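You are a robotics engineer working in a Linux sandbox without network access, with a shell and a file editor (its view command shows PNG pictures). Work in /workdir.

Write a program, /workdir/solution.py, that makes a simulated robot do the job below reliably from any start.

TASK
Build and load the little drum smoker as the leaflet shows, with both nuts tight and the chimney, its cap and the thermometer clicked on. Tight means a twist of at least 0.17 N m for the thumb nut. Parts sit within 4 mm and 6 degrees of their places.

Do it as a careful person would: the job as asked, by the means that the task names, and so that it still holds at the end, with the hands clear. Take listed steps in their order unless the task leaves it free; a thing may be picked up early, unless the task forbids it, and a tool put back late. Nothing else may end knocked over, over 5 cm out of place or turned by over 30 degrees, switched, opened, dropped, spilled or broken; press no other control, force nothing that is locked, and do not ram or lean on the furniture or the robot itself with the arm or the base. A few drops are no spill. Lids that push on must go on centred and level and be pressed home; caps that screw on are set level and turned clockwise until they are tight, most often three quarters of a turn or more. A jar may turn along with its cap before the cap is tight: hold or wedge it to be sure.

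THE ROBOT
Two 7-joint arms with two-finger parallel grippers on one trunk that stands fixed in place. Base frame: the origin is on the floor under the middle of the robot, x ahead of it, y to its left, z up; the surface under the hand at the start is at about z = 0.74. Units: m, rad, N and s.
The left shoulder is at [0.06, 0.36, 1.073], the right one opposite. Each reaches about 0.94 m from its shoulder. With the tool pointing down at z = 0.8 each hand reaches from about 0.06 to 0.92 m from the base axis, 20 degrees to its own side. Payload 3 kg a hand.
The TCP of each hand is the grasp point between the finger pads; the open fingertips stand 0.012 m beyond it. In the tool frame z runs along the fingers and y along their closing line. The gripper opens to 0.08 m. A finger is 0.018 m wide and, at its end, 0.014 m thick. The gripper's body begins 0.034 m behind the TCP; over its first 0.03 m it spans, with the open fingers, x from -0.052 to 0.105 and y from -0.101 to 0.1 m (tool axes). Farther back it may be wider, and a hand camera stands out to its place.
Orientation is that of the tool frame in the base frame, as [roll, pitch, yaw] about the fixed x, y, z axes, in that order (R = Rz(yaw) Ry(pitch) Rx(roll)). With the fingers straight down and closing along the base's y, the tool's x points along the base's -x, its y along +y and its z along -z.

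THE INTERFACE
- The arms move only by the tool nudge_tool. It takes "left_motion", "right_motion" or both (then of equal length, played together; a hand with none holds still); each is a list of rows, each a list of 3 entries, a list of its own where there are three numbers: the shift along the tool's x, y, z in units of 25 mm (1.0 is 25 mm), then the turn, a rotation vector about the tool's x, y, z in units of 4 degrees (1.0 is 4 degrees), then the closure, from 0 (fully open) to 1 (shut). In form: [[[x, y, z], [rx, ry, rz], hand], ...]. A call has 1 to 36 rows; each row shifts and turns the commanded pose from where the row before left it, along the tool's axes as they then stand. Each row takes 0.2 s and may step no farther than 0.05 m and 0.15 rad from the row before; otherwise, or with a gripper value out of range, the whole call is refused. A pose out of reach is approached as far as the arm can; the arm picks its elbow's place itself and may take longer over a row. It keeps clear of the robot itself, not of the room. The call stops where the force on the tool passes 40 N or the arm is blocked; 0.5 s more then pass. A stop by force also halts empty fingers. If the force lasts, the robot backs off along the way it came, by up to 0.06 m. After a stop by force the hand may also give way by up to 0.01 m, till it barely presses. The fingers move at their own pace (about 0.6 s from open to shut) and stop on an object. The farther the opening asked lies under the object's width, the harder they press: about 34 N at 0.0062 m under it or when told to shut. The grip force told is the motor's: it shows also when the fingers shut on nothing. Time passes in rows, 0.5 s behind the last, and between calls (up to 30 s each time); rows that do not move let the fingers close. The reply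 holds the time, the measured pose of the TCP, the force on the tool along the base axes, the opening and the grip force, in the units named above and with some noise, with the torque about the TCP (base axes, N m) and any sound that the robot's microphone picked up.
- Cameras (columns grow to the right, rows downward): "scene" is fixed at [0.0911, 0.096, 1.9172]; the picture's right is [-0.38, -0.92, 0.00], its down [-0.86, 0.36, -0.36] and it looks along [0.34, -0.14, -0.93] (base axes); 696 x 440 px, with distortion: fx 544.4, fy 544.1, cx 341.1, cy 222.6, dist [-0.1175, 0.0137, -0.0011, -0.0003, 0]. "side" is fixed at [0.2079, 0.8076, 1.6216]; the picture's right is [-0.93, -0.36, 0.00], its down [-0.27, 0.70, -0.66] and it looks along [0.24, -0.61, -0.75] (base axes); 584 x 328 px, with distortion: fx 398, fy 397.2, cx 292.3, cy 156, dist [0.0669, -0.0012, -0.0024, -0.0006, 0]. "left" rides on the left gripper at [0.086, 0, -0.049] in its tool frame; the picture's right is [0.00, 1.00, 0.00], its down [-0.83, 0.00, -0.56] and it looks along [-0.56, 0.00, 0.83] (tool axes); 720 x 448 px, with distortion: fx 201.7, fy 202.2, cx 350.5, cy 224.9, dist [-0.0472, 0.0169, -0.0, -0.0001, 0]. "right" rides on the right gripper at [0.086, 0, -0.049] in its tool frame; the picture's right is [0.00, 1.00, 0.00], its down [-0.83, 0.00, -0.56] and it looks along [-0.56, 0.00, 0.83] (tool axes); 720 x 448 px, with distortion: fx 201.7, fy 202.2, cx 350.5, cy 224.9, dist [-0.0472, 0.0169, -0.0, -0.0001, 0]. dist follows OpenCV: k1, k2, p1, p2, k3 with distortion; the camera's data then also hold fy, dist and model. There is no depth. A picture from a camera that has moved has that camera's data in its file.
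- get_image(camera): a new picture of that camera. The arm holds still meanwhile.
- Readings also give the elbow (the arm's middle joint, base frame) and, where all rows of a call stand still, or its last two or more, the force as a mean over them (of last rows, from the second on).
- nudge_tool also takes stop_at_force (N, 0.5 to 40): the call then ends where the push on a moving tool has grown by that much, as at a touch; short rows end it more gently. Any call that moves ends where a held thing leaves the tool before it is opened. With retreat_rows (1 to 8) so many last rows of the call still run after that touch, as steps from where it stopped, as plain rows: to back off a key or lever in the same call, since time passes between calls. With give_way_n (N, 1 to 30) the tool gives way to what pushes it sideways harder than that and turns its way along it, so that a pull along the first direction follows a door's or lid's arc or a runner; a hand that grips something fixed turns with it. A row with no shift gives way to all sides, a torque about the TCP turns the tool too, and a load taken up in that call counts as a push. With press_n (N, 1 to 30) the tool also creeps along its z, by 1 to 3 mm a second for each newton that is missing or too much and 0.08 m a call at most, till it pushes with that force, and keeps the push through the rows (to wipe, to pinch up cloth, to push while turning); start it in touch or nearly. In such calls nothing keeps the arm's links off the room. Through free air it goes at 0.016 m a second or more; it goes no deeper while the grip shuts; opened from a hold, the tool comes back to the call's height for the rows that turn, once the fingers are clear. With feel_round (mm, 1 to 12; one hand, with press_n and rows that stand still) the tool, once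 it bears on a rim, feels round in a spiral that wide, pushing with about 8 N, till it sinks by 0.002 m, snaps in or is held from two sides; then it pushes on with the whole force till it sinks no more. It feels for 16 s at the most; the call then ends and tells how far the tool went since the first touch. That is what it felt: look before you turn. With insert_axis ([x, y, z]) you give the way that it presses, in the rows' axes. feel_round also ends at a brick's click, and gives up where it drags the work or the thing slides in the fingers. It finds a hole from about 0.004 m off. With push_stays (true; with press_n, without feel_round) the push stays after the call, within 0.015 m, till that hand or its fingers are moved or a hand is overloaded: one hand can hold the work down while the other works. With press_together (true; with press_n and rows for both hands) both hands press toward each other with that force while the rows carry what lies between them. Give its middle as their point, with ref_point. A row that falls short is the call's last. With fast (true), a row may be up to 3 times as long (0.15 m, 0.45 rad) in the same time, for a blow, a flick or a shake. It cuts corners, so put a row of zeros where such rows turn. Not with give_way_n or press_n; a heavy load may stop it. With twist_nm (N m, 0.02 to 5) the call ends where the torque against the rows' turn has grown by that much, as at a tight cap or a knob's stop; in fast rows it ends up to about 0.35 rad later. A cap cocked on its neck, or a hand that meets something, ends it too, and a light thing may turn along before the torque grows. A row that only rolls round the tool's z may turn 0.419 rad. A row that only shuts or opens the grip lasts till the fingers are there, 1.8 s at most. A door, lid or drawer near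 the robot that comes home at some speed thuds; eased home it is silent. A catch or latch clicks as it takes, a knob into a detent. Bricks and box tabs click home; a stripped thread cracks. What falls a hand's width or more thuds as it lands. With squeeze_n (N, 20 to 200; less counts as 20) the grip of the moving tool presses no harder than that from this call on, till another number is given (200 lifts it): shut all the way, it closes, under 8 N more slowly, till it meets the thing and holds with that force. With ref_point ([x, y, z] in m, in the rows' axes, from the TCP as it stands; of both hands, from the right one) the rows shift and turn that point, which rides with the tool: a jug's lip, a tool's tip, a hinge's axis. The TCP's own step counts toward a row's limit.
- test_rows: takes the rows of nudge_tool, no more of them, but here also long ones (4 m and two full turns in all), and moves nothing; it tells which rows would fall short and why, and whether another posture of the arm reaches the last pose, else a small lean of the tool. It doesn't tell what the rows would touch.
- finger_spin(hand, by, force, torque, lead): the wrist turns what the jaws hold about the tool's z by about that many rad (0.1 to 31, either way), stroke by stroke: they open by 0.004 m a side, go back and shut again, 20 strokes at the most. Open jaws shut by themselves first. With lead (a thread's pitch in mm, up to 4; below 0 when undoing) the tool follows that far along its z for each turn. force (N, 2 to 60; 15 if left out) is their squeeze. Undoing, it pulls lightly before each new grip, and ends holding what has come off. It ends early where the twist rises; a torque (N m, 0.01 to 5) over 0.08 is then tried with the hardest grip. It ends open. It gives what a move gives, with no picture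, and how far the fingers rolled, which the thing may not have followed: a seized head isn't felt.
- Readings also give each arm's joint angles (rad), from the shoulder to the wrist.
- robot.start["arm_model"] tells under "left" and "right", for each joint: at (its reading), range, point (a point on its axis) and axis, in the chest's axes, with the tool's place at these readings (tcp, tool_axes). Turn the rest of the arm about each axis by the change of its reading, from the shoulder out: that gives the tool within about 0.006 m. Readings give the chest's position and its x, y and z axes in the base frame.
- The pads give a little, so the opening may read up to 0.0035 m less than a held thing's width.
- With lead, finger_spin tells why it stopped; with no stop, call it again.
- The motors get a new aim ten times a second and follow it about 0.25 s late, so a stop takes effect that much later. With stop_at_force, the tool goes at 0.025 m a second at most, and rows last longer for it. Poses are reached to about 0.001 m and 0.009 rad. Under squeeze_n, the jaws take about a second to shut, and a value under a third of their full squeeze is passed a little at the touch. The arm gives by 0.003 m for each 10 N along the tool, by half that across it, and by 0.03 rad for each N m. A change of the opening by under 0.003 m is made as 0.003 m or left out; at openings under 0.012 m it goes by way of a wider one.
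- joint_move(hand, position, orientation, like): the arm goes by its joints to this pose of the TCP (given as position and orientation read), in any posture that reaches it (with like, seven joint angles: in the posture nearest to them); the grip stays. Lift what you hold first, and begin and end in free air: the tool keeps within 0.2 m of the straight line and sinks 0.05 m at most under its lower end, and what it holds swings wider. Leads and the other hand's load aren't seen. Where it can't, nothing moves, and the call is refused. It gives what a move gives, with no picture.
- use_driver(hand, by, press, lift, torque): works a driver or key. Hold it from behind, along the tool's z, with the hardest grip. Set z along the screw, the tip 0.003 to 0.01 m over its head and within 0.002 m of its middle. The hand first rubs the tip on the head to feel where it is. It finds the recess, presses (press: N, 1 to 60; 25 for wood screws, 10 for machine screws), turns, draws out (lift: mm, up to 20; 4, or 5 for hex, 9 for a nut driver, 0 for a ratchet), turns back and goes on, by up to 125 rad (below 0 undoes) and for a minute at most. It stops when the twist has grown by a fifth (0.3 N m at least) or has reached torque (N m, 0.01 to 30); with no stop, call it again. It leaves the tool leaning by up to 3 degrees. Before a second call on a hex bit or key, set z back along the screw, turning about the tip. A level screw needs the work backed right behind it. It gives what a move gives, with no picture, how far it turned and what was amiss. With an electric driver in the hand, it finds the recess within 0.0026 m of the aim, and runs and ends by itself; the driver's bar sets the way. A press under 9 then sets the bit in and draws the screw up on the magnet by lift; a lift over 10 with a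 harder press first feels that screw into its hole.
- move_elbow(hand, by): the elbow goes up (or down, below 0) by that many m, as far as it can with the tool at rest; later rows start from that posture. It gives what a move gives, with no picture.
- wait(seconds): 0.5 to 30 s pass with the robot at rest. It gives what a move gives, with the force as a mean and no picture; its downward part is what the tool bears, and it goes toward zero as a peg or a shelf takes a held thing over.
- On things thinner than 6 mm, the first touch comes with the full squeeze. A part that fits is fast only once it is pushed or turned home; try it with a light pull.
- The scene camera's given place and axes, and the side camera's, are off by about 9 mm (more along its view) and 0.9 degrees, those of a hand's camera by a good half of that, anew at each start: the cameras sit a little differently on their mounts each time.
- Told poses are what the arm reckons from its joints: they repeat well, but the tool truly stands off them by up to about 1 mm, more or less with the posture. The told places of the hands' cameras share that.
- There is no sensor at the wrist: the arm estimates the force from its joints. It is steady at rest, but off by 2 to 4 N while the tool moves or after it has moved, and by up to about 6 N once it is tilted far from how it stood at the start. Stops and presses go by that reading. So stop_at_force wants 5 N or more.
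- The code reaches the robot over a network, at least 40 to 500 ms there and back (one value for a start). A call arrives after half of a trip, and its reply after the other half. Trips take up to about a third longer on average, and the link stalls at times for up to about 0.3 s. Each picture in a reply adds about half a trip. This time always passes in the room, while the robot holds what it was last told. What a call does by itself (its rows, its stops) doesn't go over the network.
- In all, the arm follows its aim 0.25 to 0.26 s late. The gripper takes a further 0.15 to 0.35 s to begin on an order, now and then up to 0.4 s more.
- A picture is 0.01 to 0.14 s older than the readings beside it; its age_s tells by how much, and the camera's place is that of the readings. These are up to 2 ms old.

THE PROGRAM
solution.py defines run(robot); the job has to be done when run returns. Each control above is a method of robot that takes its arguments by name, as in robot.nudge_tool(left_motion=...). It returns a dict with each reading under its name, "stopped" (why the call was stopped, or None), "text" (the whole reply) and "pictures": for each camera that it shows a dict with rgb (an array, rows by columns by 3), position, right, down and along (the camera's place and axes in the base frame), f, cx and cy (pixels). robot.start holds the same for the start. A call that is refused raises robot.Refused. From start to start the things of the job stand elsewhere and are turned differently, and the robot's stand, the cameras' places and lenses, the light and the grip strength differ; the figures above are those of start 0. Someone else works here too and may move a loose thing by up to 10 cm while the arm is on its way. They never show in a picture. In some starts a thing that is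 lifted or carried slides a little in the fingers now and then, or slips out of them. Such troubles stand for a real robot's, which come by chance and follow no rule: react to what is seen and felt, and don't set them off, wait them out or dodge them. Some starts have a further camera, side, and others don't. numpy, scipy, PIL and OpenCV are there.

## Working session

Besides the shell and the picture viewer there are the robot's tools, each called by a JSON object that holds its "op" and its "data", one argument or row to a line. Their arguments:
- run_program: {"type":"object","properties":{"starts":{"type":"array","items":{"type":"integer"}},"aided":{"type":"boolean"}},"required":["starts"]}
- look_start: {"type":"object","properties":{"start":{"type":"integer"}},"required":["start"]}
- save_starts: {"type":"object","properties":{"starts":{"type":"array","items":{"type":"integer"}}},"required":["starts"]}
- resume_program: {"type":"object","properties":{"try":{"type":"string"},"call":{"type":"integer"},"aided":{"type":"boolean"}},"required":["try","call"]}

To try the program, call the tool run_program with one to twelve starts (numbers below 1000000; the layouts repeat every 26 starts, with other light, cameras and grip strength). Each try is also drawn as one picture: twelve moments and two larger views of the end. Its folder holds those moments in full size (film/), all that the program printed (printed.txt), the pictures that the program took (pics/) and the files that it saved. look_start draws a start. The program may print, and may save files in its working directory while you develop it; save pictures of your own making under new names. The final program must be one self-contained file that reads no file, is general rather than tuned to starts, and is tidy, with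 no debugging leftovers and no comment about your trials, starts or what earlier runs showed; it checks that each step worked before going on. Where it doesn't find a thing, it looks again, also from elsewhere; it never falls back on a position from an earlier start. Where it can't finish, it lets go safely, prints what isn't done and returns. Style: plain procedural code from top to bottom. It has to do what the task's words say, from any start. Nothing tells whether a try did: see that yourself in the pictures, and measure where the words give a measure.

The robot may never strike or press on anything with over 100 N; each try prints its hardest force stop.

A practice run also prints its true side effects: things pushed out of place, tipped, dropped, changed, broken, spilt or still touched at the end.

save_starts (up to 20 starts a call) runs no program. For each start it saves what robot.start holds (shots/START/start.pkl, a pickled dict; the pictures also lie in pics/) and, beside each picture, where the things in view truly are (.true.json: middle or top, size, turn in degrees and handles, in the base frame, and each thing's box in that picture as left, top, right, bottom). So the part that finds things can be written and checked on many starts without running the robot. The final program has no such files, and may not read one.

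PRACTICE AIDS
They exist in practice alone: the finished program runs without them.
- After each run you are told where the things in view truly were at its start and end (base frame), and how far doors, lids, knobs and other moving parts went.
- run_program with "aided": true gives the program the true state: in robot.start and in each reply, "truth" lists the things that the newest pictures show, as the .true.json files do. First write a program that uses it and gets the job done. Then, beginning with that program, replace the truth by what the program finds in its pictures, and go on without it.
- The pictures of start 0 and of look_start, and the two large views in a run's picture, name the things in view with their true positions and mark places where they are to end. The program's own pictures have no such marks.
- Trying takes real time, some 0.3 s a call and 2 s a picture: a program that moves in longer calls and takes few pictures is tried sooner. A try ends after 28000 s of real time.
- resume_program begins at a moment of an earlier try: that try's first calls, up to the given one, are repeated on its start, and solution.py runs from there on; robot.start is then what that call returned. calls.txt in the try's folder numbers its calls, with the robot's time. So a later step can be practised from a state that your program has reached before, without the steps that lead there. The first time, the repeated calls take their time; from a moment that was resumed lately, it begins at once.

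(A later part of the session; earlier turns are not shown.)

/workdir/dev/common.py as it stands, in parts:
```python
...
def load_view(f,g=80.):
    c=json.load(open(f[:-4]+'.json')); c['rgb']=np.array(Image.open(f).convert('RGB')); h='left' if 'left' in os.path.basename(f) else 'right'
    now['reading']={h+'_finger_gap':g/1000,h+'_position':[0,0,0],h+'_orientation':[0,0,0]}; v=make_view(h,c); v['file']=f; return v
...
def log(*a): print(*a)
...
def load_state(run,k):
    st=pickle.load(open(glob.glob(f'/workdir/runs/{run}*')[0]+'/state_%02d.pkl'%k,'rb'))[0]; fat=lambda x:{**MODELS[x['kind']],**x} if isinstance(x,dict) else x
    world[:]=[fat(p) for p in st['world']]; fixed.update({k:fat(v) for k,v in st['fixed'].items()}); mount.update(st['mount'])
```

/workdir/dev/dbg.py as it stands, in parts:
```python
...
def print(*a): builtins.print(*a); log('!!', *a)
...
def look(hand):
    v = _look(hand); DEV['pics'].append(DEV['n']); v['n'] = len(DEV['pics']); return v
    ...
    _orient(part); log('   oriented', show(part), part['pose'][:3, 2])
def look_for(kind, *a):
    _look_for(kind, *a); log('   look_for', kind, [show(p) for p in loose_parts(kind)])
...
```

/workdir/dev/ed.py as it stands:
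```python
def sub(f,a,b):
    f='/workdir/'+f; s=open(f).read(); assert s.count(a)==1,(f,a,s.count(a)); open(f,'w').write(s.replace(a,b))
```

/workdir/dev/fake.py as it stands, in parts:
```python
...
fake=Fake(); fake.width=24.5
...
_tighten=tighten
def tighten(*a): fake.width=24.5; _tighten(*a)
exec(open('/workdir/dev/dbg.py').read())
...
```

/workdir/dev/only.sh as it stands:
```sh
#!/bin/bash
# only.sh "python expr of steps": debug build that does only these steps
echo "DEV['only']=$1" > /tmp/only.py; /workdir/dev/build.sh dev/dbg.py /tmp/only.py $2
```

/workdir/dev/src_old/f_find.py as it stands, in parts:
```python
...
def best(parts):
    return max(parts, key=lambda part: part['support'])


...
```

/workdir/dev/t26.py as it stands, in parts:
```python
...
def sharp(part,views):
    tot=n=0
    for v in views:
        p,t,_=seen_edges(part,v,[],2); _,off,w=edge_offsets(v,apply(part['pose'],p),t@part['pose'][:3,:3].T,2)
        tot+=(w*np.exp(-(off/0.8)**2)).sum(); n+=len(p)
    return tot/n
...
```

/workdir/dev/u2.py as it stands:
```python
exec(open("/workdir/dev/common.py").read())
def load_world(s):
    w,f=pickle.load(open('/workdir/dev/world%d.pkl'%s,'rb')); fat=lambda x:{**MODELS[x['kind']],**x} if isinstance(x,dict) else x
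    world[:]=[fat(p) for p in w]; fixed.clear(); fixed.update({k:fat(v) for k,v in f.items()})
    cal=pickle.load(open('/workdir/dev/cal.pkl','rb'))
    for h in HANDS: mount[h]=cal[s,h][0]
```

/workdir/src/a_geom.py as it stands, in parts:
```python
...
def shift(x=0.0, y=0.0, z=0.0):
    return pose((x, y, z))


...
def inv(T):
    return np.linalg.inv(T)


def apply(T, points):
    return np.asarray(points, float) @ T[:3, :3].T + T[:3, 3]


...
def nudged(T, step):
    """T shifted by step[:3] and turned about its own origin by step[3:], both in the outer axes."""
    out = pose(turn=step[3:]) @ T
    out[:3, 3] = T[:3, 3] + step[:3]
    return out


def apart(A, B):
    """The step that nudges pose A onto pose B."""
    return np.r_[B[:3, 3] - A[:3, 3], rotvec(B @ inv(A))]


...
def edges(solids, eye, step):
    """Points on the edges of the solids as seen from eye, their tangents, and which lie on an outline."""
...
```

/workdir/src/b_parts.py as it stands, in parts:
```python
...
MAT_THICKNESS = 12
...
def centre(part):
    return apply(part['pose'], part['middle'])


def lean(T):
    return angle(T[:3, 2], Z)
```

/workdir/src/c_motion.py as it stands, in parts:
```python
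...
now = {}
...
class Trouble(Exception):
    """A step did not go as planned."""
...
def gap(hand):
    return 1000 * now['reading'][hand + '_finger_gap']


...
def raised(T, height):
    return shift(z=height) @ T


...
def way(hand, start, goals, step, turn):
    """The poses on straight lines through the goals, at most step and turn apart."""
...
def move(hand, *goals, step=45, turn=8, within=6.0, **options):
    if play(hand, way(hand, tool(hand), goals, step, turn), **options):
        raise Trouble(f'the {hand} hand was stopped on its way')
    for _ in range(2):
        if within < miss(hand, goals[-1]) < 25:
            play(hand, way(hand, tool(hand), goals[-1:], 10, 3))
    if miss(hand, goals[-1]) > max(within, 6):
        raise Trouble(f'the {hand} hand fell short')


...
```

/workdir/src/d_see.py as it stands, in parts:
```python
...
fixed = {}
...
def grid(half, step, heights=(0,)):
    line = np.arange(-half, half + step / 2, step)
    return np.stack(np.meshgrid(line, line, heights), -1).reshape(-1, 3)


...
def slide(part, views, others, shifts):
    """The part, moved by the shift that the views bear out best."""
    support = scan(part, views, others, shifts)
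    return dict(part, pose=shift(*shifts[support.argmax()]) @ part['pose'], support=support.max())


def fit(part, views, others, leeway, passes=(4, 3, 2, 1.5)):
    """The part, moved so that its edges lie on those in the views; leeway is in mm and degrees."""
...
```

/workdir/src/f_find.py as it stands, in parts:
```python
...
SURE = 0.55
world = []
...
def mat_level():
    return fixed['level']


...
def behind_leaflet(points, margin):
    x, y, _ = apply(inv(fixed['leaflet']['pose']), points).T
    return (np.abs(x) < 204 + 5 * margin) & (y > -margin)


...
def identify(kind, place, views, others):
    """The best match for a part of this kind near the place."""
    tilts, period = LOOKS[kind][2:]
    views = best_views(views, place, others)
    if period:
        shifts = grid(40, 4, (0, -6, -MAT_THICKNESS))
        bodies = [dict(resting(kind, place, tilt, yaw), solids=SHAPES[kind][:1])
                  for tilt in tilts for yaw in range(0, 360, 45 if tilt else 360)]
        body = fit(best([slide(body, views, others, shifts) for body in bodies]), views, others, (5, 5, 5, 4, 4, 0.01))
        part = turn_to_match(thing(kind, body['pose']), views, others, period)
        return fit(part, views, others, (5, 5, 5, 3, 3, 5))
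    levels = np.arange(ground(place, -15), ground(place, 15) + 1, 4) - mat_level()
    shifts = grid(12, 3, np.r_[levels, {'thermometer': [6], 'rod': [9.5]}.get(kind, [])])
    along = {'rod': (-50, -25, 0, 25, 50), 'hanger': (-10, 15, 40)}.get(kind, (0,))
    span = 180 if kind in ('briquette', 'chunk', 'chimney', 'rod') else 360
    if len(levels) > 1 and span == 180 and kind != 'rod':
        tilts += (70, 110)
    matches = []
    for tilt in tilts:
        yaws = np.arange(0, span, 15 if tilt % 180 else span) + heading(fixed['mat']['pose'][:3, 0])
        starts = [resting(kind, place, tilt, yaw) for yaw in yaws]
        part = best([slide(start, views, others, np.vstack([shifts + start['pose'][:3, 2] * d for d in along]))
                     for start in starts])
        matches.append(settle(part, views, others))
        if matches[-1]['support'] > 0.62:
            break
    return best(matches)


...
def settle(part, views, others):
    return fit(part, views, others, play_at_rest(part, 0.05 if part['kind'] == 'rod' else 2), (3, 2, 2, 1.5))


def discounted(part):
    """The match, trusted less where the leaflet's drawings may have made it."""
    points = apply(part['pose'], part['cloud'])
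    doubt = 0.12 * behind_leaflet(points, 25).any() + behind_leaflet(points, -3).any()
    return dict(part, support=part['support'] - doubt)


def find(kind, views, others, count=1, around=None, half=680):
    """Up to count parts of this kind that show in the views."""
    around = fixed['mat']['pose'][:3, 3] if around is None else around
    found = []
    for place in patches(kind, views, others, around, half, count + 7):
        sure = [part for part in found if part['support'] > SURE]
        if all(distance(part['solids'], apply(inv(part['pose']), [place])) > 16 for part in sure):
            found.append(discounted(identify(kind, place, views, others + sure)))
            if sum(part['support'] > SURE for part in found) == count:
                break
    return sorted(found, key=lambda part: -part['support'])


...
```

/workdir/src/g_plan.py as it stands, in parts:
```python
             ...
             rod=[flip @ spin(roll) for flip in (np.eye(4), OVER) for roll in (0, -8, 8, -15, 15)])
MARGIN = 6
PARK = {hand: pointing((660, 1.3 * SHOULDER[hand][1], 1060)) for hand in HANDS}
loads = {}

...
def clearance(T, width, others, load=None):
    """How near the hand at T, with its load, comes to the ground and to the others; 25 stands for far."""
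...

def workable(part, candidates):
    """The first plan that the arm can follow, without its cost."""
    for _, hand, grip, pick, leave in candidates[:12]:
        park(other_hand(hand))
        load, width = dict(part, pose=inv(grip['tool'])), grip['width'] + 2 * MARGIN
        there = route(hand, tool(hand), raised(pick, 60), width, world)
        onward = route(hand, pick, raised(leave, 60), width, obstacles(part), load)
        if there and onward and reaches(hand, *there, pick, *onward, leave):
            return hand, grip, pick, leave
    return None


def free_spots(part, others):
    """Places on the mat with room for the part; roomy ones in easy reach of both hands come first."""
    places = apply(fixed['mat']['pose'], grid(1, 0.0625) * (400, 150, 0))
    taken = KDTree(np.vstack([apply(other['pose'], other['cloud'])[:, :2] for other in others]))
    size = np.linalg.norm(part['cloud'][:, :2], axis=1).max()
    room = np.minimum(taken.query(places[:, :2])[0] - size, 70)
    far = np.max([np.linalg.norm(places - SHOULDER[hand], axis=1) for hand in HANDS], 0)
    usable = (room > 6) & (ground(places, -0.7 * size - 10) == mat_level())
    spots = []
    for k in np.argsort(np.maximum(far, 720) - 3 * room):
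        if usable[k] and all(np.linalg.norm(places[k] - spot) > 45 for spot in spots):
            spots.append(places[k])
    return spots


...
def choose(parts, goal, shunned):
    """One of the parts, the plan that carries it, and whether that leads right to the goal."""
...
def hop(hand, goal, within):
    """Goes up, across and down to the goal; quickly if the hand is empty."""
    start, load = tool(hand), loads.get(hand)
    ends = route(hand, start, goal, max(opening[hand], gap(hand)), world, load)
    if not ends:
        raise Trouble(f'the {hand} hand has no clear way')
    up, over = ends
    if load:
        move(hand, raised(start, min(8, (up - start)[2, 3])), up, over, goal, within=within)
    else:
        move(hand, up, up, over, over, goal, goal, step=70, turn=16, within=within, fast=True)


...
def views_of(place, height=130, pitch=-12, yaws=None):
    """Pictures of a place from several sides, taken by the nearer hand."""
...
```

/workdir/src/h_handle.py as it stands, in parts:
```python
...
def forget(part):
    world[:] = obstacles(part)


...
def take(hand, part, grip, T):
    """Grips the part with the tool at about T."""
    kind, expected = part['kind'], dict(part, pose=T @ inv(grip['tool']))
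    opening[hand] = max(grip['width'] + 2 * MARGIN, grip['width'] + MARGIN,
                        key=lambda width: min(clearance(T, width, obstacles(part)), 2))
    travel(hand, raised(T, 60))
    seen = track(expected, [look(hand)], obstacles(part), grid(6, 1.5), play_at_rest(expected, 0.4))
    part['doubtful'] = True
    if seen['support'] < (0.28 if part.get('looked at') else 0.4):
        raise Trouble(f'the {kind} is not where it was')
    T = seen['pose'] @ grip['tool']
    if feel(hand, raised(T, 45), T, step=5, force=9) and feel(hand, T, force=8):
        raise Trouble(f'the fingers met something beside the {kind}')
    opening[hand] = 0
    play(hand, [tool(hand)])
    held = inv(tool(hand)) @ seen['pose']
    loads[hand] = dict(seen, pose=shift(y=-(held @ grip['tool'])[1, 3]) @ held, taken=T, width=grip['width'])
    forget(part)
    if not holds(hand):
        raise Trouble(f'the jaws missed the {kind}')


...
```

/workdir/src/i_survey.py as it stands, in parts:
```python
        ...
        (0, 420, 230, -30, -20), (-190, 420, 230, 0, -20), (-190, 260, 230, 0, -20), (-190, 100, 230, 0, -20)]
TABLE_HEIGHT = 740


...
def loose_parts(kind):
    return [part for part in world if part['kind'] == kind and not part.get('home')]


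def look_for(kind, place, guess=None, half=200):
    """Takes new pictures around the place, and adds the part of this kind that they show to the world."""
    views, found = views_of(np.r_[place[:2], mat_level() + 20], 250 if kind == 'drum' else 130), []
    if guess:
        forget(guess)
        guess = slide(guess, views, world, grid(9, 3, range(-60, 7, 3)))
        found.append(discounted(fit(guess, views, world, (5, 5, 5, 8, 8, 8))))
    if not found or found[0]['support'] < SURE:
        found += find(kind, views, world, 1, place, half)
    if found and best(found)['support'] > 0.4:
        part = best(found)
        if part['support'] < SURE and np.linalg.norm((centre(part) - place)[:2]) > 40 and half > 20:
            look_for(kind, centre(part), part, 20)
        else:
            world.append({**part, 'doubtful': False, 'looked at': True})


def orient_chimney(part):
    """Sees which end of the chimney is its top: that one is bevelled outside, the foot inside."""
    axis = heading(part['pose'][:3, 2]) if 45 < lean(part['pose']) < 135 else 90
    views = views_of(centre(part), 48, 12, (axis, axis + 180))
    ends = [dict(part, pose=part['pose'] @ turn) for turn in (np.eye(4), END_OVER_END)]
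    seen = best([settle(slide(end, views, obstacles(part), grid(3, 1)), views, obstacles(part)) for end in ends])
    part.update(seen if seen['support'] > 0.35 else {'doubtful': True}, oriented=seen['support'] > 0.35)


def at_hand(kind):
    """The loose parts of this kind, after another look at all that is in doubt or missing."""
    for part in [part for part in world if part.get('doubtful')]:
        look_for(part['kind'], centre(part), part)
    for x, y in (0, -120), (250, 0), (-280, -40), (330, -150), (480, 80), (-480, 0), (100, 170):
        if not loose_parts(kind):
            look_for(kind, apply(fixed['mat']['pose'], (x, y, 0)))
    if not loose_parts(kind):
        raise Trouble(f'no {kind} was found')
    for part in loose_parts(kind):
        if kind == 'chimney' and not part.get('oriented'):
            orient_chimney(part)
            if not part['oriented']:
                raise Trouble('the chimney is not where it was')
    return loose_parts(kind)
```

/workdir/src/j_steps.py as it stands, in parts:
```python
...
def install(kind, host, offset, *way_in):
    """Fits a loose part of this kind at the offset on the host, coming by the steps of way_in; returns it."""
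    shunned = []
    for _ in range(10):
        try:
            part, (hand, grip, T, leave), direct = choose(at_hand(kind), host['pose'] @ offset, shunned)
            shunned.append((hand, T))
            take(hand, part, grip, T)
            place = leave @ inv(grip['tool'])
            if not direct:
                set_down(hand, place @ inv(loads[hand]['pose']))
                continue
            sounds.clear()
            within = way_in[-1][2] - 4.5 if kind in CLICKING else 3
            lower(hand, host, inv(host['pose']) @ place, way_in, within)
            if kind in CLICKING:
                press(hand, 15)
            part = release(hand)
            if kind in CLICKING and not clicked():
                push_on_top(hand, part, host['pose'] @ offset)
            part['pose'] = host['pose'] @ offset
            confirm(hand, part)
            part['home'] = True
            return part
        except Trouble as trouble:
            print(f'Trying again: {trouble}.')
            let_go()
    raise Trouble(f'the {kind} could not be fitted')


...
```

```bash
cd /workdir; sed -n '/^== 13/,/^== 14/p' runs/035_start31/log.txt | cut -c1-420 | head -30; grep -n "def let_go" -A14 runs/035_start31/solution.py; cat dev/mc.py
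```

```text
== 13 install hanger
243 t569/4 r nudge 15 {'fast': True} [ 576.5 -119.4  351.1] y-0 l0.2 F [0.1 1.3 0.5] Mz0.03 gap 18.2/0 q3 0.9  
   plan hanger [-205.3   -0.4   99.9] l0.0 y-0.1 s0.62 T[-0.5 -0.4 -0.6] tilt 0 yaw 0.0  left [ 0.  0. 15.] pitch 0 cpu 0.3
245 t573/3 l nudge 12 {'fast': True} [-205.9   -1.4  174.9] y-0 l0.1 F [ 0.  -2.1 -0.8] Mz-0.01 gap 25.7/0 q3 -1.5  
246 pic left
   take [-0.1 -0.2 -0.1 -0.   0.   0. ] hanger [-205.1   -0.5   99.8] l0.0 y-0.1 s0.54 T[-0.4 -0.2 -0.6] tilt 0 yaw 0.0
247 t577/3 l nudge 13 {'stop_at_force': 9} [-204.7    0.1  114.8] y-0 l0.1 F [-1.  -0.9 -0.5] Mz0.07 gap 25.7/0 q3 -1.7  
248 t579/3 l nudge 1  [-204.6   -0.   114.8] y0 l0.1 F [-0.6 -1.4 -0.4] Mz0.04 gap 13.0/24 q3 -1.7  
249 t580/2 l nudge 2  [-204.7   -0.1  179.8] y0 l0.1 F [ 0.  -1.4 -2.7] Mz0.00 gap 13.0/24 q3 -1.5  
250 t581/2 l nudge 1  [-204.5   -0.1  179.7] y0 l0.1 F [-0.3 -1.3 -2.2] Mz0.04 gap 23.9/0 q3 -1.5  
251 t582/3 l nudge 1  [-204.6   -0.2  209.4] y0 l0.1 F [-1.6 -2.7 -1.4] Mz-0.05 gap 0.0/19 q3 -1.4  
!! Trying again: practice drop.
252 t584/2 l nudge 6  [-204.8    0.5  274.3] y0 l0.1 F [ 0.1 -1.5 -0.9] Mz-0.01 gap 22.0/0 q3 -1.3  
253 t588/3 l nudge 11 {'fast': True} [-204.9   -1.5  159.9] y-73 l11.9 F [-0.9  0.1 -0.4] Mz-0.13 gap 79.9/0 q3 -1.5  
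254 pic left
255 t591/2 l nudge 9 {'fast': True} [-204.2   -1.1  150. ] y-12 l12.0 F [-0.3 -1.  -1.3] Mz0.04 gap 79.9/0 q3 -1.6  
256 pic left
257 t594/2 l nudge 9 {'fast': True} [-204.5    0.   149.7] y47 l11.9 F [ 0.2 -0.1 -0.2] Mz0.01 gap 79.9/0 q3 -1.6  
258 pic left
   look_for hanger ['hanger [-205.2  -80.1   99.7] l0.1 y0.0 s0.70 T[-0.9 -0.4 -0.5] tilt 0 yaw 0.0', 'hanger [-205.5  -40.1   99.7] l0.1 y0.2 s0.69 T[-0.9 -0.7 -0.6] tilt 0 yaw 0.0', 'hanger [-205.2   39.5   99.6] l0.0 y0.4 s0.53 T[-0.5 -0.3 -0.3] tilt 0 yaw 0.0']
   plan hanger [-205.2   39.5   99.6] l0.0 y0.4 s0.53 T[-0.5 -0.3 -0.3] tilt 0 yaw 0.0  left [ 0.  0. 15.] pitch 0 cpu 0.2
260 t609/2 l nudge 9 {'fast': True} [-205.5   38.6  174.7] y0 l0.3 F [-2.9 -1.2 -1.7] Mz-0.05 gap 25.7/0 q3 -1.6  
261 pic left
   take [ 0.1 -0.1  0.   0.  -0.   0. ] hanger [-205.2   39.6   99.6] l0.0 y0.4 s0.46 T[-0.5 -0.3 -0.3] tilt 0 yaw 0.0
262 t613/3 l nudge 14 {'stop_at_force': 9} [-205.2   40.2  114. ] y1 l0.3 F [-1.6 -1.   0. ] Mz-0.01 gap 25.7/0 q3 -1.7  
263 t614/2 l nudge 1  [-205.3   40.1  114.2] y1 l0.5 F [-1.5 -1.1  0.2] Mz0.01 gap 13.0/24 q3 -1.7  
264 t619/11 l nudge 19  [ 44.4  -0.5 293.8] y-90 l0.6 F [-0.6 -0.8 -1.2] Mz-0.08 gap 13.0/24 q3 -1.4  
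265 pic left
   measure_load [ 0.  -0.1  0.2  0.   0.   0. ] hanger [ 43.8  -0.9 279.1] l0.5 y-90.5 s0.70 T[-0.  -0.4  0.3] tilt 0 yaw -91.0
   follow [-0.1  0.4 -0.1  0.  -0.  -0. ] drum [ 0.7 -0.8 70.6] l0.1 y-90.4 s0.66 T[-1.  -0.4 -0. ] tilt 0 yaw 90.0
1227:def let_go():
1228-    """Puts what a hand holds back where it came from or, failing that, straight down."""
1229-    for hand in list(loads):
1230-        if holds(hand):
1231-            try:
1232-                set_down(hand, loads[hand]['taken'])['doubtful'] = True
1233-            except Trouble:
1234-                if holds(hand):
1235-                    feel(hand, raised(tool(hand), mat_level() - tool(hand)[2, 3]), step=4)
1236-        if hand in loads:
1237-            release(hand)['doubtful'] = True
1238-
1239-
1240-def confirm(hand, part):
1241-    """Checks in new pictures that the part sits at its pose."""
# random nudges of the small late parts: how often is there no plan?  python mc.py SEED N
exec(open("/workdir/dev/u2.py").read())
parked=lambda h: True
arm_twist=lambda h: 0
workable=lambda p,c: c[0][1:] if c else None
ONLY=[int(a) for a in sys.argv[3:]]
rng=np.random.default_rng(int(sys.argv[1]))
ORDER=['basket','chunk','briquette','drum','nut','rod','hanger','lid','thermometer','chimney','cap']
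def goal_of(kind,B):
    return B@dict(basket=shift(z=28),chunk=shift(z=31),briquette=shift(42,0,31),drum=shift(z=70.3),nut=shift(116*rng.choice([-1,1]),0,80),lid=shift(z=181.5),thermometer=shift(-46,0,220.5),chimney=shift(45,0,219.5),cap=shift(45,0,257.8))[kind]
for it in range(int(sys.argv[2])):
    s=rng.choice(SURV); load_world(s); B=world[0]['pose']
    kind=rng.choice(['basket','chunk','briquette','drum','nut','lid','thermometer','thermometer','thermometer','chimney','chimney','cap'])
    if not loose_parts(kind): continue
    part=loose_parts(kind)[0]
    for _ in range(200):
        d=rng.uniform(-100,100,2)
        if np.hypot(*d)>100: continue
        T=nudged(part['pose'],np.r_[d,0,0,0,rng.uniform(-180,180)]); P=apply(T,part['cloud'])
        if ground(apply(T,part['middle']),-12)!=mat_level() or behind_leaflet(P,5).any(): continue
        if min(distance(o['solids'],apply(inv(o['pose']),P)) for o in obstacles(part))>4 and all(np.linalg.norm((centre(o)-apply(T,part['middle']))[:2])>80 for o in obstacles(part) if o['kind'] in('base','drum','lid','basket')): break
    else: continue
    if ONLY and it not in ONLY:
        kind=='nut' and 0; goal_of(kind,B); continue
    part['pose']=T; k=ORDER.index(kind)
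    world[:]=[p for p in world if p['kind'] not in ORDER[:k]]
    if k>3: world.append(dict(thing('drum',B@shift(z=70.3)),home=True))
    if k>7: world.append(dict(thing('lid',B@shift(z=181.5)),home=True))
    if k in(1,2): world.append(dict(thing('basket',B@shift(z=28)),home=True))
    G=goal_of(kind,B); t=time.time(); o=''
    for _ in range(4):
        try: part,(hand,grip,T,leave),direct=choose([part],G,[])
        except Trouble as e: o+='NO WAY'; break
        o+='%s%s p%.0f s%.1f c%.1f|'%('' if direct else 'STOP ',hand[0],180-lean(grip['tool']),strain(hand,T),clearance(T,grip['width']+6,obstacles(part)))
        if direct: break
        part['pose']=leave@inv(grip['tool'])
    near=min(obstacles(part),key=lambda q:distance(q['solids'],apply(inv(q['pose']),P)))
    print(it,s,kind,apply(inv(B),P.mean(0)).round(),'l%.0f'%lean(T),near['kind'],'%.0f'%distance(near['solids'],apply(inv(near['pose']),P)),o,'%.0fs'%(time.time()-t),flush=True)
```

```bash
cd /workdir; python - <<'E'
import sys; sys.path.insert(0,'dev')
from ed import sub
# stop reason
sub('src/c_motion.py', """        raise Trouble(f'the {hand} hand was stopped on its way')
""", """        raise Trouble(f'the {hand} hand ' + now['reading']['stopped'].split(';')[0])
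""")
# weighing matches
sub('src/f_find.py', """        return fit(part, views, others, (5, 5, 5, 3, 3, 5))
    levels""", """        return weighed(fit(part, views, others, (5, 5, 5, 3, 3, 5)))
    levels""")
sub('src/f_find.py', "        matches.append(settle(part, views, others))\n", "        matches.append(weighed(settle(part, views, others)))\n")
sub('src/f_find.py', '''def discounted(part):
    """The match, trusted less where the leaflet's drawings may have made it."""
    points = apply(part['pose'], part['cloud'])
    doubt = 0.12 * behind_leaflet(points, 25).any() + behind_leaflet(points, -3).any()
    return dict(part, support=part['support'] - doubt)
''', '''def weighed(part):
    """The match, trusted less where the leaflet's drawings may have made it, and more where knurls hide its edges."""
    points = apply(part['pose'], part['cloud'])
    doubt = 0.12 * behind_leaflet(points, 25).any() + behind_leaflet(points, -3).any()
    knurled = part['kind'] == 'nut' and 70 < lean(part['pose']) < 110
    return dict(part, support=part['support'] - doubt + 0.08 * knurled)
''')
sub('src/f_find.py', "found.append(discounted(identify(kind, place, views, others + sure)))", "found.append(identify(kind, place, views, others + sure))")
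# low carry
sub('src/g_plan.py', '''def workable(part, candidates):''', '''def sunk(hand, start, up, over, goal):
    """The way from up to over, lowered where there is room: a load is carried no higher than it has to be."""
    load, poses, floors = loads[hand], [up] + way(hand, up, [over], 30, 7.5), []
    for T in poses:
        lowest = T[2, 3] - apply(T @ load['pose'], load['cloud'])[:, 2].min() + mat_level() + CARRY_HEIGHT
        while T[2, 3] > lowest + 5 and clearance(raised(T, -10), gap(hand), world, load) > 18:
            T = raised(T, -10)
        floors.append(T[2, 3])
    floors[0], floors[-1] = max(floors[0], start[2, 3] + 8), max(floors[-1], goal[2, 3])
    floors = np.minimum(np.maximum.accumulate(floors), np.maximum.accumulate(floors[::-1])[::-1])
    index = np.arange(len(poses))
    ramped = (floors - 55 * np.maximum(np.abs(index - index[:, None]) - 1, 0)).max(1)
    return [raised(T, min(height - T[2, 3], 0)) for T, height in zip(poses, ramped)]


def workable(part, candidates):''')
sub('src/g_plan.py', "MARGIN = 6\n", "MARGIN = 6\nCARRY_HEIGHT = 45\n")
sub('src/g_plan.py', "min(8, (up - start)[2, 3])), up, over, goal, within=within)", "min(8, (up - start)[2, 3])), *sunk(hand, start, up, over, goal), goal, within=within)")
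sub('src/g_plan.py', """    usable = (room > 6)""", """    brink = np.maximum(-110 - apply(inv(fixed['mat']['pose']), places)[:, 1], 0)
    usable = (room > 6)""")
sub('src/g_plan.py', "np.maximum(far, 720) - 3 * room)", "np.maximum(far, 720) - 3 * room + 2 * brink)")
sub('src/g_plan.py', "roomy ones in easy reach of both hands come first.", "roomy ones in easy reach and away from the brink come first.")
# looking again
sub('src/h_handle.py', """    loads[hand] = dict(seen, pose=shift(y=-(held @ grip['tool'])[1, 3]) @ held, taken=T, width=grip['width'])""",
"""    held = shift(y=-(held @ grip['tool'])[1, 3]) @ held
    loads[hand] = dict(seen, pose=held, lay=seen['pose'], taken=T, width=grip['width'])""")
sub('src/i_survey.py', """        guess = slide(guess, views, world, grid(9, 3, range(-60, 7, 3)))
        found.append(discounted(fit(guess, views, world, (5, 5, 5, 8, 8, 8))))
    if not found or found[0]['support'] < SURE:""", """        for T in guess['pose'], guess.get('lay', guess['pose']):
            fall = apply(T, guess['cloud'])[:, 2].min() - mat_level() + MAT_THICKNESS
            fallen = slide(dict(guess, pose=T), views, world, grid(9, 3, np.arange(6, -fall - 3, -3)))
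            found.append(weighed(fit(fallen, views, world, (5, 5, 5, 8, 8, 8))))
    if not found or best(found)['support'] < SURE:""")
sub('src/i_survey.py', '''"""Takes new pictures around the place, and adds the part of this kind that they show to the world."""''',
'''"""Takes new pictures around the place, and adds the part of this kind that they show to the world.
    It is sought first at and under the guess, and where that lay before it was taken."""''')
sub('src/i_survey.py', """    for x, y in (0, -120), (250, 0), (-280, -40), (330, -150), (480, 80), (-480, 0), (100, 170):
        if not loose_parts(kind):
            look_for(kind, apply(fixed['mat']['pose'], (x, y, 0)))
    if not loose_parts(kind):
        raise Trouble(f'no {kind} was found')
""", """    for x, y in SEARCH:
        if not loose_parts(kind):
            look_for(kind, apply(fixed['mat']['pose'], (x, y, 0)))
""")
sub('src/i_survey.py', "TABLE_HEIGHT = 740\n", """# Places on and around the mat at which a missing part is sought.
SEARCH = [(0, -120), (250, 0), (-280, -40), (330, -150), (480, 80), (-480, 0), (100, 170),
          (140, -60), (-150, -120), (-330, -150), (280, 170), (-280, 170), (520, -100), (-120, 120)]
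TABLE_HEIGHT = 740
""")
sub('src/j_steps.py', """    for _ in range(10):
        try:
            part, (hand, grip, T, leave), direct = choose(at_hand(kind), host['pose'] @ offset, shunned)
""", """    for _ in range(16):
        try:
            parts = at_hand(kind)
            if not parts:
                break
            part, (hand, grip, T, leave), direct = choose(parts, host['pose'] @ offset, shunned)
""")
sub('src/j_steps.py', """    raise Trouble(f'the {kind} could not be fitted')""", """    raise Trouble(f'the {kind} could not be ' + ('fitted' if loose_parts(kind) else 'found'))""")
E
awk 'length > 120 {print FILENAME": "FNR": "length": "$0}' src/*.py; grep -n discounted src/* dev/*.py | head -5
```

```text
(no output)
```

```bash
cd /workdir; python - <<'E'
import sys; sys.path.insert(0,'dev')
from ed import sub
sub('src/i_survey.py', "        for T in guess['pose'], guess.get('lay', guess['pose']):\n", "        for T in [guess[key] for key in ('pose', 'lay') if key in guess]:\n")
sub('dev/fake.py', "def tighten(*a): fake.width=24.5; _tighten(*a)", """def tighten(*a): fake.width=24.5; return _tighten(*a)
_sunk=sunk
def sunk(hand,start,up,over,goal):
    t=time.time(); out=_sunk(hand,start,up,over,goal); t=time.time()-t; load=loads[hand]
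    P=[start]+way(hand,start,[raised(start,8),*out,goal],45,8)
    D=[nudged(a,s*apart(a,b)) for a,b in zip(P,P[1:]) for s in (.25,.5,.75,1)]+[goal]*6
    L=[start]
    for T in D: L.append(nudged(L[-1],.2*apart(L[-1],T)))
    far=lambda T: min(np.linalg.norm((T-E)[:2,3]) for E in (start,goal))>2
    print(load['kind'],len(P),'rows cruise %.0f'%(up[2,3]-start[2,3]),[int(T[2,3]-start[2,3]) for T in out],'clear %.0f lag %.0f'%tuple(min([25]+[clearance(T,gap(hand),world,load) for T in Q if far(T)]) for Q in (D,L)),'%.1fs'%t)
    return out""")
E
(timeout 280 python dev/fake.py 0 > /tmp/f0.txt 2>&1 &) ; timeout 280 python dev/fake.py 17 2>&1 | cut -c1-200; cut -c1-200 /tmp/f0.txt
```

```text
basket 19 rows cruise 115 [55, 55, 55, 55, 55, 105, 115, 115, 115, 115, 115, 115, 115, 95] clear 21 lag 18 0.1s
chunk 16 rows cruise 98 [47, 47, 47, 47, 47, 47, 87, 87, 87, 87, 87, 67] clear 18 lag 16 0.2s
briquette 11 rows cruise 108 [48, 88, 98, 108, 108, 108, 88] clear 23 lag 4 0.1s
briquette 13 rows cruise 108 [48, 98, 108, 108, 108, 108, 88, 88, 88] clear 18 lag 8 0.1s
briquette 14 rows cruise 108 [48, 48, 68, 88, 98, 98, 98, 88, 88, 88, 88] clear 18 lag 6 0.2s
briquette 17 rows cruise 108 [48, 48, 48, 48, 48, 48, 68, 88, 98, 98, 98, 88, 88, 88] clear 18 lag 7 0.2s
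drum 24 rows cruise 146 [55, 55, 80, 135, 145, 145, 145, 145, 135, 135, 135, 135, 135, 135, 135, 135, 135, 135, 115] clear 18 lag 17 0.2s
nut 19 rows cruise 221 [161, 161, 171, 201, 211, 211, 211, 211, 211, 211, 211] clear 21 lag 18 0.3s
nut 15 rows cruise 161 [41, 96, 151, 151, 151, 151, 151, 151, 141, 141] clear 21 lag 5 0.2s
The nuts stand against 0.15 and 0.15 N m, where the pads slide.
rod 14 rows cruise 210 [149, 189, 199, 199, 199, 199, 199] clear 18 lag 10 0.1s
rod 14 rows cruise 210 [169, 169, 169, 199, 199, 199, 199, 199] clear 19 lag 15 0.2s
hanger 20 rows cruise 194 [104, 114, 114, 139, 194, 194, 194, 194, 194, 194, 194, 194, 194, 194] clear 19 lag 4 0.2s
hanger 19 rows cruise 195 [104, 104, 104, 139, 194, 194, 194, 194, 194, 194, 194, 194, 194] clear 19 lag 2 0.2s
hanger 19 rows cruise 195 [104, 104, 104, 104, 139, 194, 194, 194, 194, 194, 194, 194, 194] clear 19 lag 2 0.2s
hanger 19 rows cruise 195 [105, 105, 105, 105, 105, 105, 140, 195, 195, 195, 195, 195, 195] clear 19 lag 2 0.3s
lid 22 rows cruise 223 [53, 53, 53, 53, 58, 113, 168, 223, 223, 223, 223, 223, 223, 223, 223] clear 23 lag 13 0.4s
thermometer 18 rows cruise 269 [48, 63, 118, 118, 118, 118, 158, 188, 238, 258, 268, 268] clear 20 lag 15 0.6s
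chimney 9 rows cruise 20 [20, 20, 20, 20, 20, 20] clear 20 lag 15 0.0s
chimney 27 rows cruise 277 [47, 47, 57, 77, 77, 122, 177, 187, 197, 197, 197, 197, 197, 197, 227, 247, 257, 267, 277, 277, 277, 277] clear 22 lag 18 0.9s
cap 15 rows cruise 297 [147, 182, 237, 287, 287, 287, 287] clear 20 lag 15 0.4s
Not done: proof that the nuts are tight.
751.2000000000002 225 64
basket 19 rows cruise 115 [64, 64, 64, 64, 64, 64, 84, 104, 114, 114, 114, 114, 114, 114, 94] clear 25 lag 18 0.2s
chunk 15 rows cruise 98 [47, 47, 47, 47, 47, 47, 77, 87, 87, 87, 87, 67] clear 18 lag 15 0.2s
briquette 11 rows cruise 108 [47, 87, 107, 107, 107, 107, 87] clear 21 lag 4 0.1s
briquette 12 rows cruise 93 [42, 42, 42, 92, 92, 92, 92, 92] clear 23 lag 5 0.1s
briquette 15 rows cruise 93 [43, 43, 83, 93, 93, 93, 93, 93, 93, 93, 93] clear 20 lag 7 0.1s
briquette 15 rows cruise 93 [42, 42, 42, 42, 42, 42, 82, 92, 92, 92, 92] clear 23 lag 5 0.2s
drum 23 rows cruise 145 [70, 125, 135, 135, 135, 135, 135, 135, 135, 135, 135, 135, 135, 135, 135, 135, 135, 115] clear 19 lag 15 0.3s
nut 18 rows cruise 222 [151, 201, 211, 211, 211, 211, 211, 211, 211] clear 21 lag 15 0.2s
nut 14 rows cruise 161 [40, 75, 130, 150, 150, 150, 150, 140, 140, 140] clear 22 lag 4 0.2s
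The nuts stand against 0.15 and 0.15 N m, where the pads slide.
rod 14 rows cruise 210 [149, 199, 199, 199, 199, 199, 199] clear 19 lag 15 0.1s
rod 15 rows cruise 210 [149, 159, 159, 199, 199, 199, 199, 199] clear 19 lag 15 0.2s
hanger 19 rows cruise 195 [104, 114, 139, 194, 194, 194, 194, 194, 194, 194, 194, 194, 194] clear 19 lag 4 0.2s
hanger 19 rows cruise 195 [105, 105, 105, 140, 195, 195, 195, 195, 195, 195, 195, 195, 195] clear 19 lag 2 0.2s
hanger 19 rows cruise 195 [105, 105, 105, 105, 140, 195, 195, 195, 195, 195, 195, 195, 195] clear 19 lag 2 0.2s
hanger 19 rows cruise 195 [105, 105, 105, 105, 105, 105, 140, 195, 195, 195, 195, 195, 195] clear 19 lag 2 0.3s
lid 20 rows cruise 221 [51, 51, 51, 91, 146, 201, 211, 221, 221, 221, 221, 221, 221, 221] clear 25 lag 13 0.3s
thermometer 17 rows cruise 269 [119, 119, 119, 119, 129, 184, 239, 259, 269, 269] clear 21 lag 16 0.3s
chimney 21 rows cruise 276 [46, 56, 56, 56, 66, 66, 66, 106, 161, 216, 256, 276, 276, 276] clear 24 lag 16 0.6s
cap 15 rows cruise 297 [121, 176, 231, 286, 286, 286, 286] clear 20 lag 15 0.3s
Not done: proof that the nuts are tight.
731.5000000000001 218 63
```

```bash
cd /workdir; python - <<'E'
import sys; sys.path.insert(0,'dev')
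from ed import sub
sub('src/g_plan.py', "55 * np.maximum(np.abs(index - index[:, None]) - 1, 0)", "55 * np.maximum(np.abs(index - index[:, None]) - 2, 0)")
sub('dev/fake.py', """    return out""", """    P=[start]+way(hand,start,[raised(start,8),up,over,goal],45,8)
    D=[nudged(a,s*apart(a,b)) for a,b in zip(P,P[1:]) for s in (.25,.5,.75,1)]+[goal]*6
    L=[start]
    for T in D: L.append(nudged(L[-1],.2*apart(L[-1],T)))
    print('      old lag %.0f'%min([25]+[clearance(T,gap(hand),world,load) for T in L if far(T)]))
    return out""")
E
timeout 280 python dev/fake.py 17 2>&1 | cut -c1-200 | paste - - | cut -c1-220
```

```text
basket 19 rows cruise 115 [55, 55, 55, 55, 105, 115, 115, 115, 115, 115, 115, 115, 115, 115] clear 21 lag 19 0.1s	      old lag 20
chunk 16 rows cruise 98 [47, 47, 47, 47, 47, 87, 87, 87, 87, 87, 87, 87] clear 18 lag 17 0.3s	      old lag 20
briquette 12 rows cruise 108 [88, 98, 108, 108, 108, 108, 108] clear 23 lag 7 0.1s	      old lag 6
briquette 14 rows cruise 108 [98, 108, 108, 108, 108, 108, 108, 88, 88] clear 18 lag 8 0.1s	      old lag 9
briquette 14 rows cruise 108 [48, 68, 88, 98, 98, 98, 98, 98, 88, 88, 88] clear 18 lag 6 0.3s	      old lag 9
briquette 17 rows cruise 108 [48, 48, 48, 48, 48, 68, 88, 98, 98, 98, 98, 98, 88, 88] clear 18 lag 7 0.4s	      old lag 8
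drum 24 rows cruise 146 [55, 80, 135, 145, 145, 145, 145, 145, 145, 135, 135, 135, 135, 135, 135, 135, 135, 135, 135] clear 18 lag 19 0.3s	      old lag 20
nut 19 rows cruise 221 [161, 171, 201, 211, 211, 211, 211, 211, 211, 211, 211] clear 21 lag 20 0.5s	      old lag 17
nut 15 rows cruise 161 [96, 151, 151, 151, 151, 151, 151, 151, 151, 141] clear 21 lag 5 0.4s	      old lag 5
The nuts stand against 0.15 and 0.15 N m, where the pads slide.	rod 14 rows cruise 210 [189, 199, 199, 199, 199, 199, 199] clear 18 lag 15 0.1s
      old lag 17	rod 14 rows cruise 210 [169, 169, 199, 199, 199, 199, 199, 199] clear 19 lag 15 0.3s
      old lag 16	hanger 20 rows cruise 194 [114, 114, 139, 194, 194, 194, 194, 194, 194, 194, 194, 194, 194, 194] clear 19 lag 10 0.4s
      old lag 14	hanger 19 rows cruise 195 [104, 104, 139, 194, 194, 194, 194, 194, 194, 194, 194, 194, 194] clear 19 lag 2 0.4s
      old lag 15	hanger 19 rows cruise 195 [104, 104, 104, 139, 194, 194, 194, 194, 194, 194, 194, 194, 194] clear 19 lag 2 0.4s
      old lag 14	hanger 19 rows cruise 195 [105, 105, 105, 105, 105, 140, 195, 195, 195, 195, 195, 195, 195] clear 19 lag 2 0.5s
      old lag 12	lid 22 rows cruise 223 [53, 53, 53, 58, 113, 168, 223, 223, 223, 223, 223, 223, 223, 223, 223] clear 23 lag 13 0.6s
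      old lag 13	thermometer 19 rows cruise 269 [63, 118, 118, 118, 118, 158, 188, 238, 258, 268, 268, 268] clear 20 lag 15 0.5s
      old lag 16	chimney 9 rows cruise 20 [20, 20, 20, 20, 20, 20] clear 20 lag 15 0.0s
      old lag 15	chimney 27 rows cruise 277 [47, 57, 77, 77, 122, 177, 187, 197, 197, 197, 197, 197, 197, 227, 247, 257, 267, 277, 277, 277, 277, 277] clear 22 lag 18 0.8s
      old lag 19	cap 15 rows cruise 297 [182, 237, 287, 287, 287, 287, 287] clear 20 lag 15 0.3s
      old lag 17	Not done: proof that the nuts are tight.
751.0000000000001 225 64	
```

```bash
cd /workdir; python - <<'E'
import sys; sys.path.insert(0,'dev')
from ed import sub
sub('src/g_plan.py', "55 * np.maximum(np.abs(index - index[:, None]) - 2, 0)", "50 * np.maximum(np.abs(index - index[:, None]) - 1.5, 0)")
sub('src/g_plan.py', """        move(hand, raised(start, min(8, (up - start)[2, 3])), *sunk(hand, start, up, over, goal), goal, within=within)
""", """        up, *onward = sunk(hand, start, up, over, goal)
        move(hand, raised(start, min(8, (up - start)[2, 3])), up, up, *onward, goal, within=within)
""")
sub('src/g_plan.py', '''"""Goes up, across and down to the goal; quickly if the hand is empty."""''', '''"""Goes up, across and down to the goal, quickly if the hand is empty. A doubled pose keeps a corner sharp."""''')
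sub('dev/fake.py', "[raised(start,8),*out,goal]", "[raised(start,8),out[0],*out,goal]")
E
timeout 280 python dev/fake.py 17 2>&1 | grep -v "old lag" | cut -c1-200
```

```text
basket 19 rows cruise 115 [55, 55, 55, 55, 80, 105, 115, 115, 115, 115, 115, 115, 115, 95] clear 21 lag 18 0.2s
chunk 16 rows cruise 98 [47, 47, 47, 47, 47, 62, 87, 87, 87, 87, 87, 67] clear 18 lag 16 0.3s
briquette 12 rows cruise 108 [63, 88, 98, 108, 108, 108, 88] clear 23 lag 4 0.1s
briquette 14 rows cruise 108 [73, 98, 108, 108, 108, 108, 88, 88, 88] clear 18 lag 8 0.1s
briquette 15 rows cruise 108 [48, 48, 68, 88, 98, 98, 98, 88, 88, 88, 88] clear 18 lag 6 0.2s
briquette 18 rows cruise 108 [48, 48, 48, 48, 48, 48, 68, 88, 98, 98, 98, 88, 88, 88] clear 18 lag 7 0.2s
drum 25 rows cruise 146 [55, 60, 110, 135, 145, 145, 145, 145, 135, 135, 135, 135, 135, 135, 135, 135, 135, 135, 115] clear 18 lag 17 0.3s
nut 20 rows cruise 221 [161, 161, 176, 201, 211, 211, 211, 211, 211, 211, 211] clear 21 lag 19 0.5s
nut 16 rows cruise 161 [76, 126, 151, 151, 151, 151, 151, 151, 141, 141] clear 21 lag 5 0.4s
The nuts stand against 0.15 and 0.15 N m, where the pads slide.
rod 14 rows cruise 210 [164, 189, 199, 199, 199, 199, 199] clear 18 lag 15 0.2s
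rod 15 rows cruise 210 [169, 169, 174, 199, 199, 199, 199, 199] clear 19 lag 15 0.3s
hanger 21 rows cruise 194 [104, 114, 119, 169, 194, 194, 194, 194, 194, 194, 194, 194, 194, 194] clear 19 lag 14 0.4s
hanger 20 rows cruise 195 [104, 104, 119, 169, 194, 194, 194, 194, 194, 194, 194, 194, 194] clear 19 lag 14 0.4s
hanger 20 rows cruise 195 [104, 104, 104, 119, 169, 194, 194, 194, 194, 194, 194, 194, 194] clear 19 lag 14 0.4s
hanger 20 rows cruise 195 [105, 105, 105, 105, 105, 120, 170, 195, 195, 195, 195, 195, 195] clear 19 lag 12 0.5s
lid 23 rows cruise 223 [53, 53, 53, 53, 98, 148, 198, 223, 223, 223, 223, 223, 223, 223, 223] clear 23 lag 13 0.7s
thermometer 18 rows cruise 269 [48, 93, 118, 118, 118, 133, 163, 213, 238, 258, 268, 268] clear 20 lag 15 0.4s
chimney 10 rows cruise 20 [20, 20, 20, 20, 20, 20] clear 20 lag 18 0.0s
chimney 27 rows cruise 277 [47, 47, 57, 77, 102, 152, 177, 187, 197, 197, 197, 197, 197, 202, 227, 247, 257, 267, 277, 277, 277, 277] clear 22 lag 18 1.7s
cap 16 rows cruise 297 [162, 212, 262, 287, 287, 287, 287] clear 20 lag 15 0.7s
Not done: proof that the nuts are tight.
753.0000000000002 225 64
```

```bash
cd /workdir; cat > dev/n2.py <<'E'
exec(open('/workdir/dev/common.py').read())
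load_state('041',8)
fs=sorted(glob.glob('/workdir/runs/041_start84/pics/*.png'),key=lambda f:int(os.path.basename(f).split('_')[0]))
fs=[f for f in fs if ('left' in f or 'right' in f) and not os.path.basename(f).startswith('000')]
import re
n=sum(' pic ' in l for l in open('/workdir/runs/041_start84/log.txt').read().split('== 9')[0].split('\n'))
print(n,len(fs))
for j,(x,y) in enumerate(SEARCH[:7]):
    vs=[load_view(f) for f in fs[n+3*j:n+3*j+3]]
    r=find('nut',vs,world,1,apply(fixed['mat']['pose'],(x,y,0)),200)
    print(j,[(apply(inv(world[0]['pose']),centre(p)).round(),round(lean(p['pose'])),round(p['support'],2)) for p in r[:3]],flush=True)
E
timeout 500 python dev/n2.py
```

```text
68 302
0 [(array([-205., -261.,    7.]), 91, np.float64(0.45)), (array([-182., -260.,   11.]), 90, np.float64(0.41)), (array([-160., -260.,   11.]), 90, np.float64(0.4))]
1 [(array([  72., -117.,   10.]), 0, np.float64(0.27)), (array([452.,  31.,  -0.]), 89, np.float64(0.26)), (array([ 202., -277.,   -0.]), 90, np.float64(0.26))]
2 [(array([-199.,   11.,   12.]), 90, np.float64(0.3)), (array([-460.,  -42.,    7.]), 90, np.float64(0.22)), (array([-457.,   48.,   11.]), 90, np.float64(0.2))]
3 [(array([ 149., -262.,   -1.]), 91, np.float64(0.42)), (array([ 149., -262.,   -1.]), 91, np.float64(0.42)), (array([ 168., -260.,   -1.]), 91, np.float64(0.42))]
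4 [(array([462., -15.,  -0.]), 90, np.float64(0.22)), (array([462., -24.,  -0.]), 90, np.float64(0.19)), (array([440.,  12.,   4.]), 90, np.float64(0.18))]
5 [(array([-462.,   51.,   -1.]), 90, np.float64(0.26)), (array([-332., -275.,   -1.]), 90, np.float64(0.25)), (array([-462.,   81.,   -1.]), 89, np.float64(0.25))]
6 [(array([297.,  97.,  -0.]), 90, np.float64(0.29)), (array([297.,  97.,  -0.]), 90, np.float64(0.29)), (array([296.,  95.,   3.]), 90, np.float64(0.29))]
```

```bash
cd /workdir; python - <<'E'
import sys; sys.path.insert(0,'dev')
from ed import sub
sub('src/f_find.py', '''    """The match, trusted less where the leaflet's drawings may have made it, and more where knurls hide its edges."""''',
 '''    """The match, trusted less where the leaflet's drawings may have made it, or a lying nut may pass for upright."""''')
sub('src/f_find.py', """    knurled = part['kind'] == 'nut' and 70 < lean(part['pose']) < 110
    return dict(part, support=part['support'] - doubt + 0.08 * knurled)""", """    if part['kind'] == 'nut' and part['support'] < SURE and not 70 < lean(part['pose']) < 110:
        doubt += 0.08
    return dict(part, support=part['support'] - doubt)""")
s=open('src/i_survey.py').read()
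a=s.index('def look_for'); b=s.index('def orient_chimney')
s=s[:a]+'''def look_for(kind, place, guess=None, close=False):
    """Takes new pictures around the place, and adds the part of this kind that they show to the world.
    It is sought first under the guess and where that lay before it was taken; a weak match gets a closer look."""
    views, found = views_of(np.r_[place[:2], mat_level() + 20], 250 if kind == 'drum' else 85 if close else 130), []
    if guess:
        forget(guess)
        for T in [guess[key] for key in ('pose', 'lay') if key in guess]:
            fall = apply(T, guess['cloud'])[:, 2].min() - mat_level() + MAT_THICKNESS
            fallen = slide(dict(guess, pose=T), views, world, grid(9, 3, np.arange(6, -fall - 3, -3)))
            found.append(weighed(fit(fallen, views, world, (5, 5, 5, 8, 8, 8))))
    if not found or best(found)['support'] < SURE:
        found += find(kind, views, world, 1, place, 20 if close else 200)
    if found and best(found)['support'] > (0.4 if close else 0.35):
        world.append({**best(found), 'doubtful': False, 'looked at': True})
        if world[-1]['support'] < SURE and not close:
            look_for(kind, centre(world[-1]), world[-1], True)


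'''+s[b:]
open('src/i_survey.py','w').write(s)
E
grep -n "look_for(" src/*; sed -i 's/^def look_for(kind, \*a):/def look_for(kind, *a):/' dev/dbg.py; dev/only.sh "set(range(21))-{10}"
```

```text
src/i_survey.py:67:def look_for(kind, place, guess=None, close=False):
src/i_survey.py:82:            look_for(kind, centre(world[-1]), world[-1], True)
src/i_survey.py:97:        look_for(part['kind'], centre(part), part)
src/i_survey.py:100:            look_for(kind, apply(fixed['mat']['pose'], (x, y, 0)))
1787 solution.py
```

{"op": "run_program", "data": {
  "starts": [84]
}}

```text
start 84: the program ran to its end; ended at 948 s after 411 calls; force stops 0; side effects: none; picture: runs/042_start84/film.png
truly, at the start (base frame, m): charcoal basket middle [0.508, -0.389, 0.762], turned 13.0 degrees; briquette middle [0.805, -0.115, 0.769], turned -42.0 degrees; briquette middle [0.722, -0.174, 0.769], turned -97.0 degrees; briquette middle [0.589, -0.198, 0.769], turned 166.0 degrees; briquette middle [0.523, -0.019, 0.769], turned -15.0 degrees; hickory chunk middle [0.648, -0.174, 0.771], turned 156.0 degrees; smoker drum middle [0.735, 0.465, 0.812], turned 4.0 degrees; hanging rod middle [0.511, 0.12, 0.767], turned -90.0 degrees; hanging rod middle [0.566, 0.12, 0.767], turned -90.0 degrees; sausage hanger middle [0.637, 0.26, 0.817], turned 0.0 degrees; sausage hanger middle [0.677, 0.26, 0.817], turned 0.0 degrees; sausage hanger middle [0.717, 0.26, 0.817], turned 0.0 degrees; sausage hanger middle [0.757, 0.26, 0.817], turned 0.0 degrees; smoker lid middle [0.812, -0.338, 0.782], turned -100.0 degrees; thumb nut middle [0.538, -0.132, 0.763], turned 6.0 degrees; thumb nut middle [0.475, -0.205, 0.763], turned 84.0 degrees
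truly, at the end (base frame, m): charcoal basket middle [0.718, 0.055, 0.79], turned 0.0 degrees; briquette middle [0.719, 0.013, 0.8], turned 35.0 degrees; briquette middle [0.76, 0.055, 0.8], turned -157.0 degrees; briquette middle [0.675, 0.055, 0.8], turned -89.0 degrees; briquette middle [0.719, 0.096, 0.8], turned 31.0 degrees; hickory chunk middle [0.719, 0.055, 0.802], turned 155.0 degrees; smoker drum middle [0.718, 0.054, 0.882], turned -90.0 degrees; hanging rod middle [0.694, 0.051, 0.925], turned -90.0 degrees; hanging rod middle [0.742, 0.053, 0.925], turned -90.0 degrees; sausage hanger middle [0.718, 0.096, 0.897], turned -90.0 degrees; sausage hanger middle [0.718, 0.067, 0.897], turned -90.0 degrees; sausage hanger middle [0.719, 0.012, 0.897], turned -89.0 degrees; sausage hanger middle [0.718, 0.04, 0.897], turned -90.0 degrees; smoker lid middle [0.718, 0.052, 0.967], turned -91.0 degrees; thumb nut middle [0.717, 0.171, 0.843], turned 6.0 degrees; thumb nut middle [0.717, -0.061, 0.843], turned 99.0 degrees
Trying again: the right hand stopped in row 8 (right hand): the held thing left the tool.
The nuts stand against 9.00 and 9.00 N m, where the pads slide.
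Trying again: the left hand stopped in row 4 (left hand): the held thing left the tool.
Trying again: the thermometer is not where it was.
Trying again: there is no way to take the thermometer.
Trying again: there is no way to take the thermometer.
Trying again: there is no way to take the thermometer.
Trying again: there is no way to take the thermometer.
Trying again: there is no way to take the thermometer.
Trying again: there is no way to take the thermometer.
Trying again: the right hand stopped in row 7 (right hand): the held thing left the tool.
The smoker is built and loaded.
```

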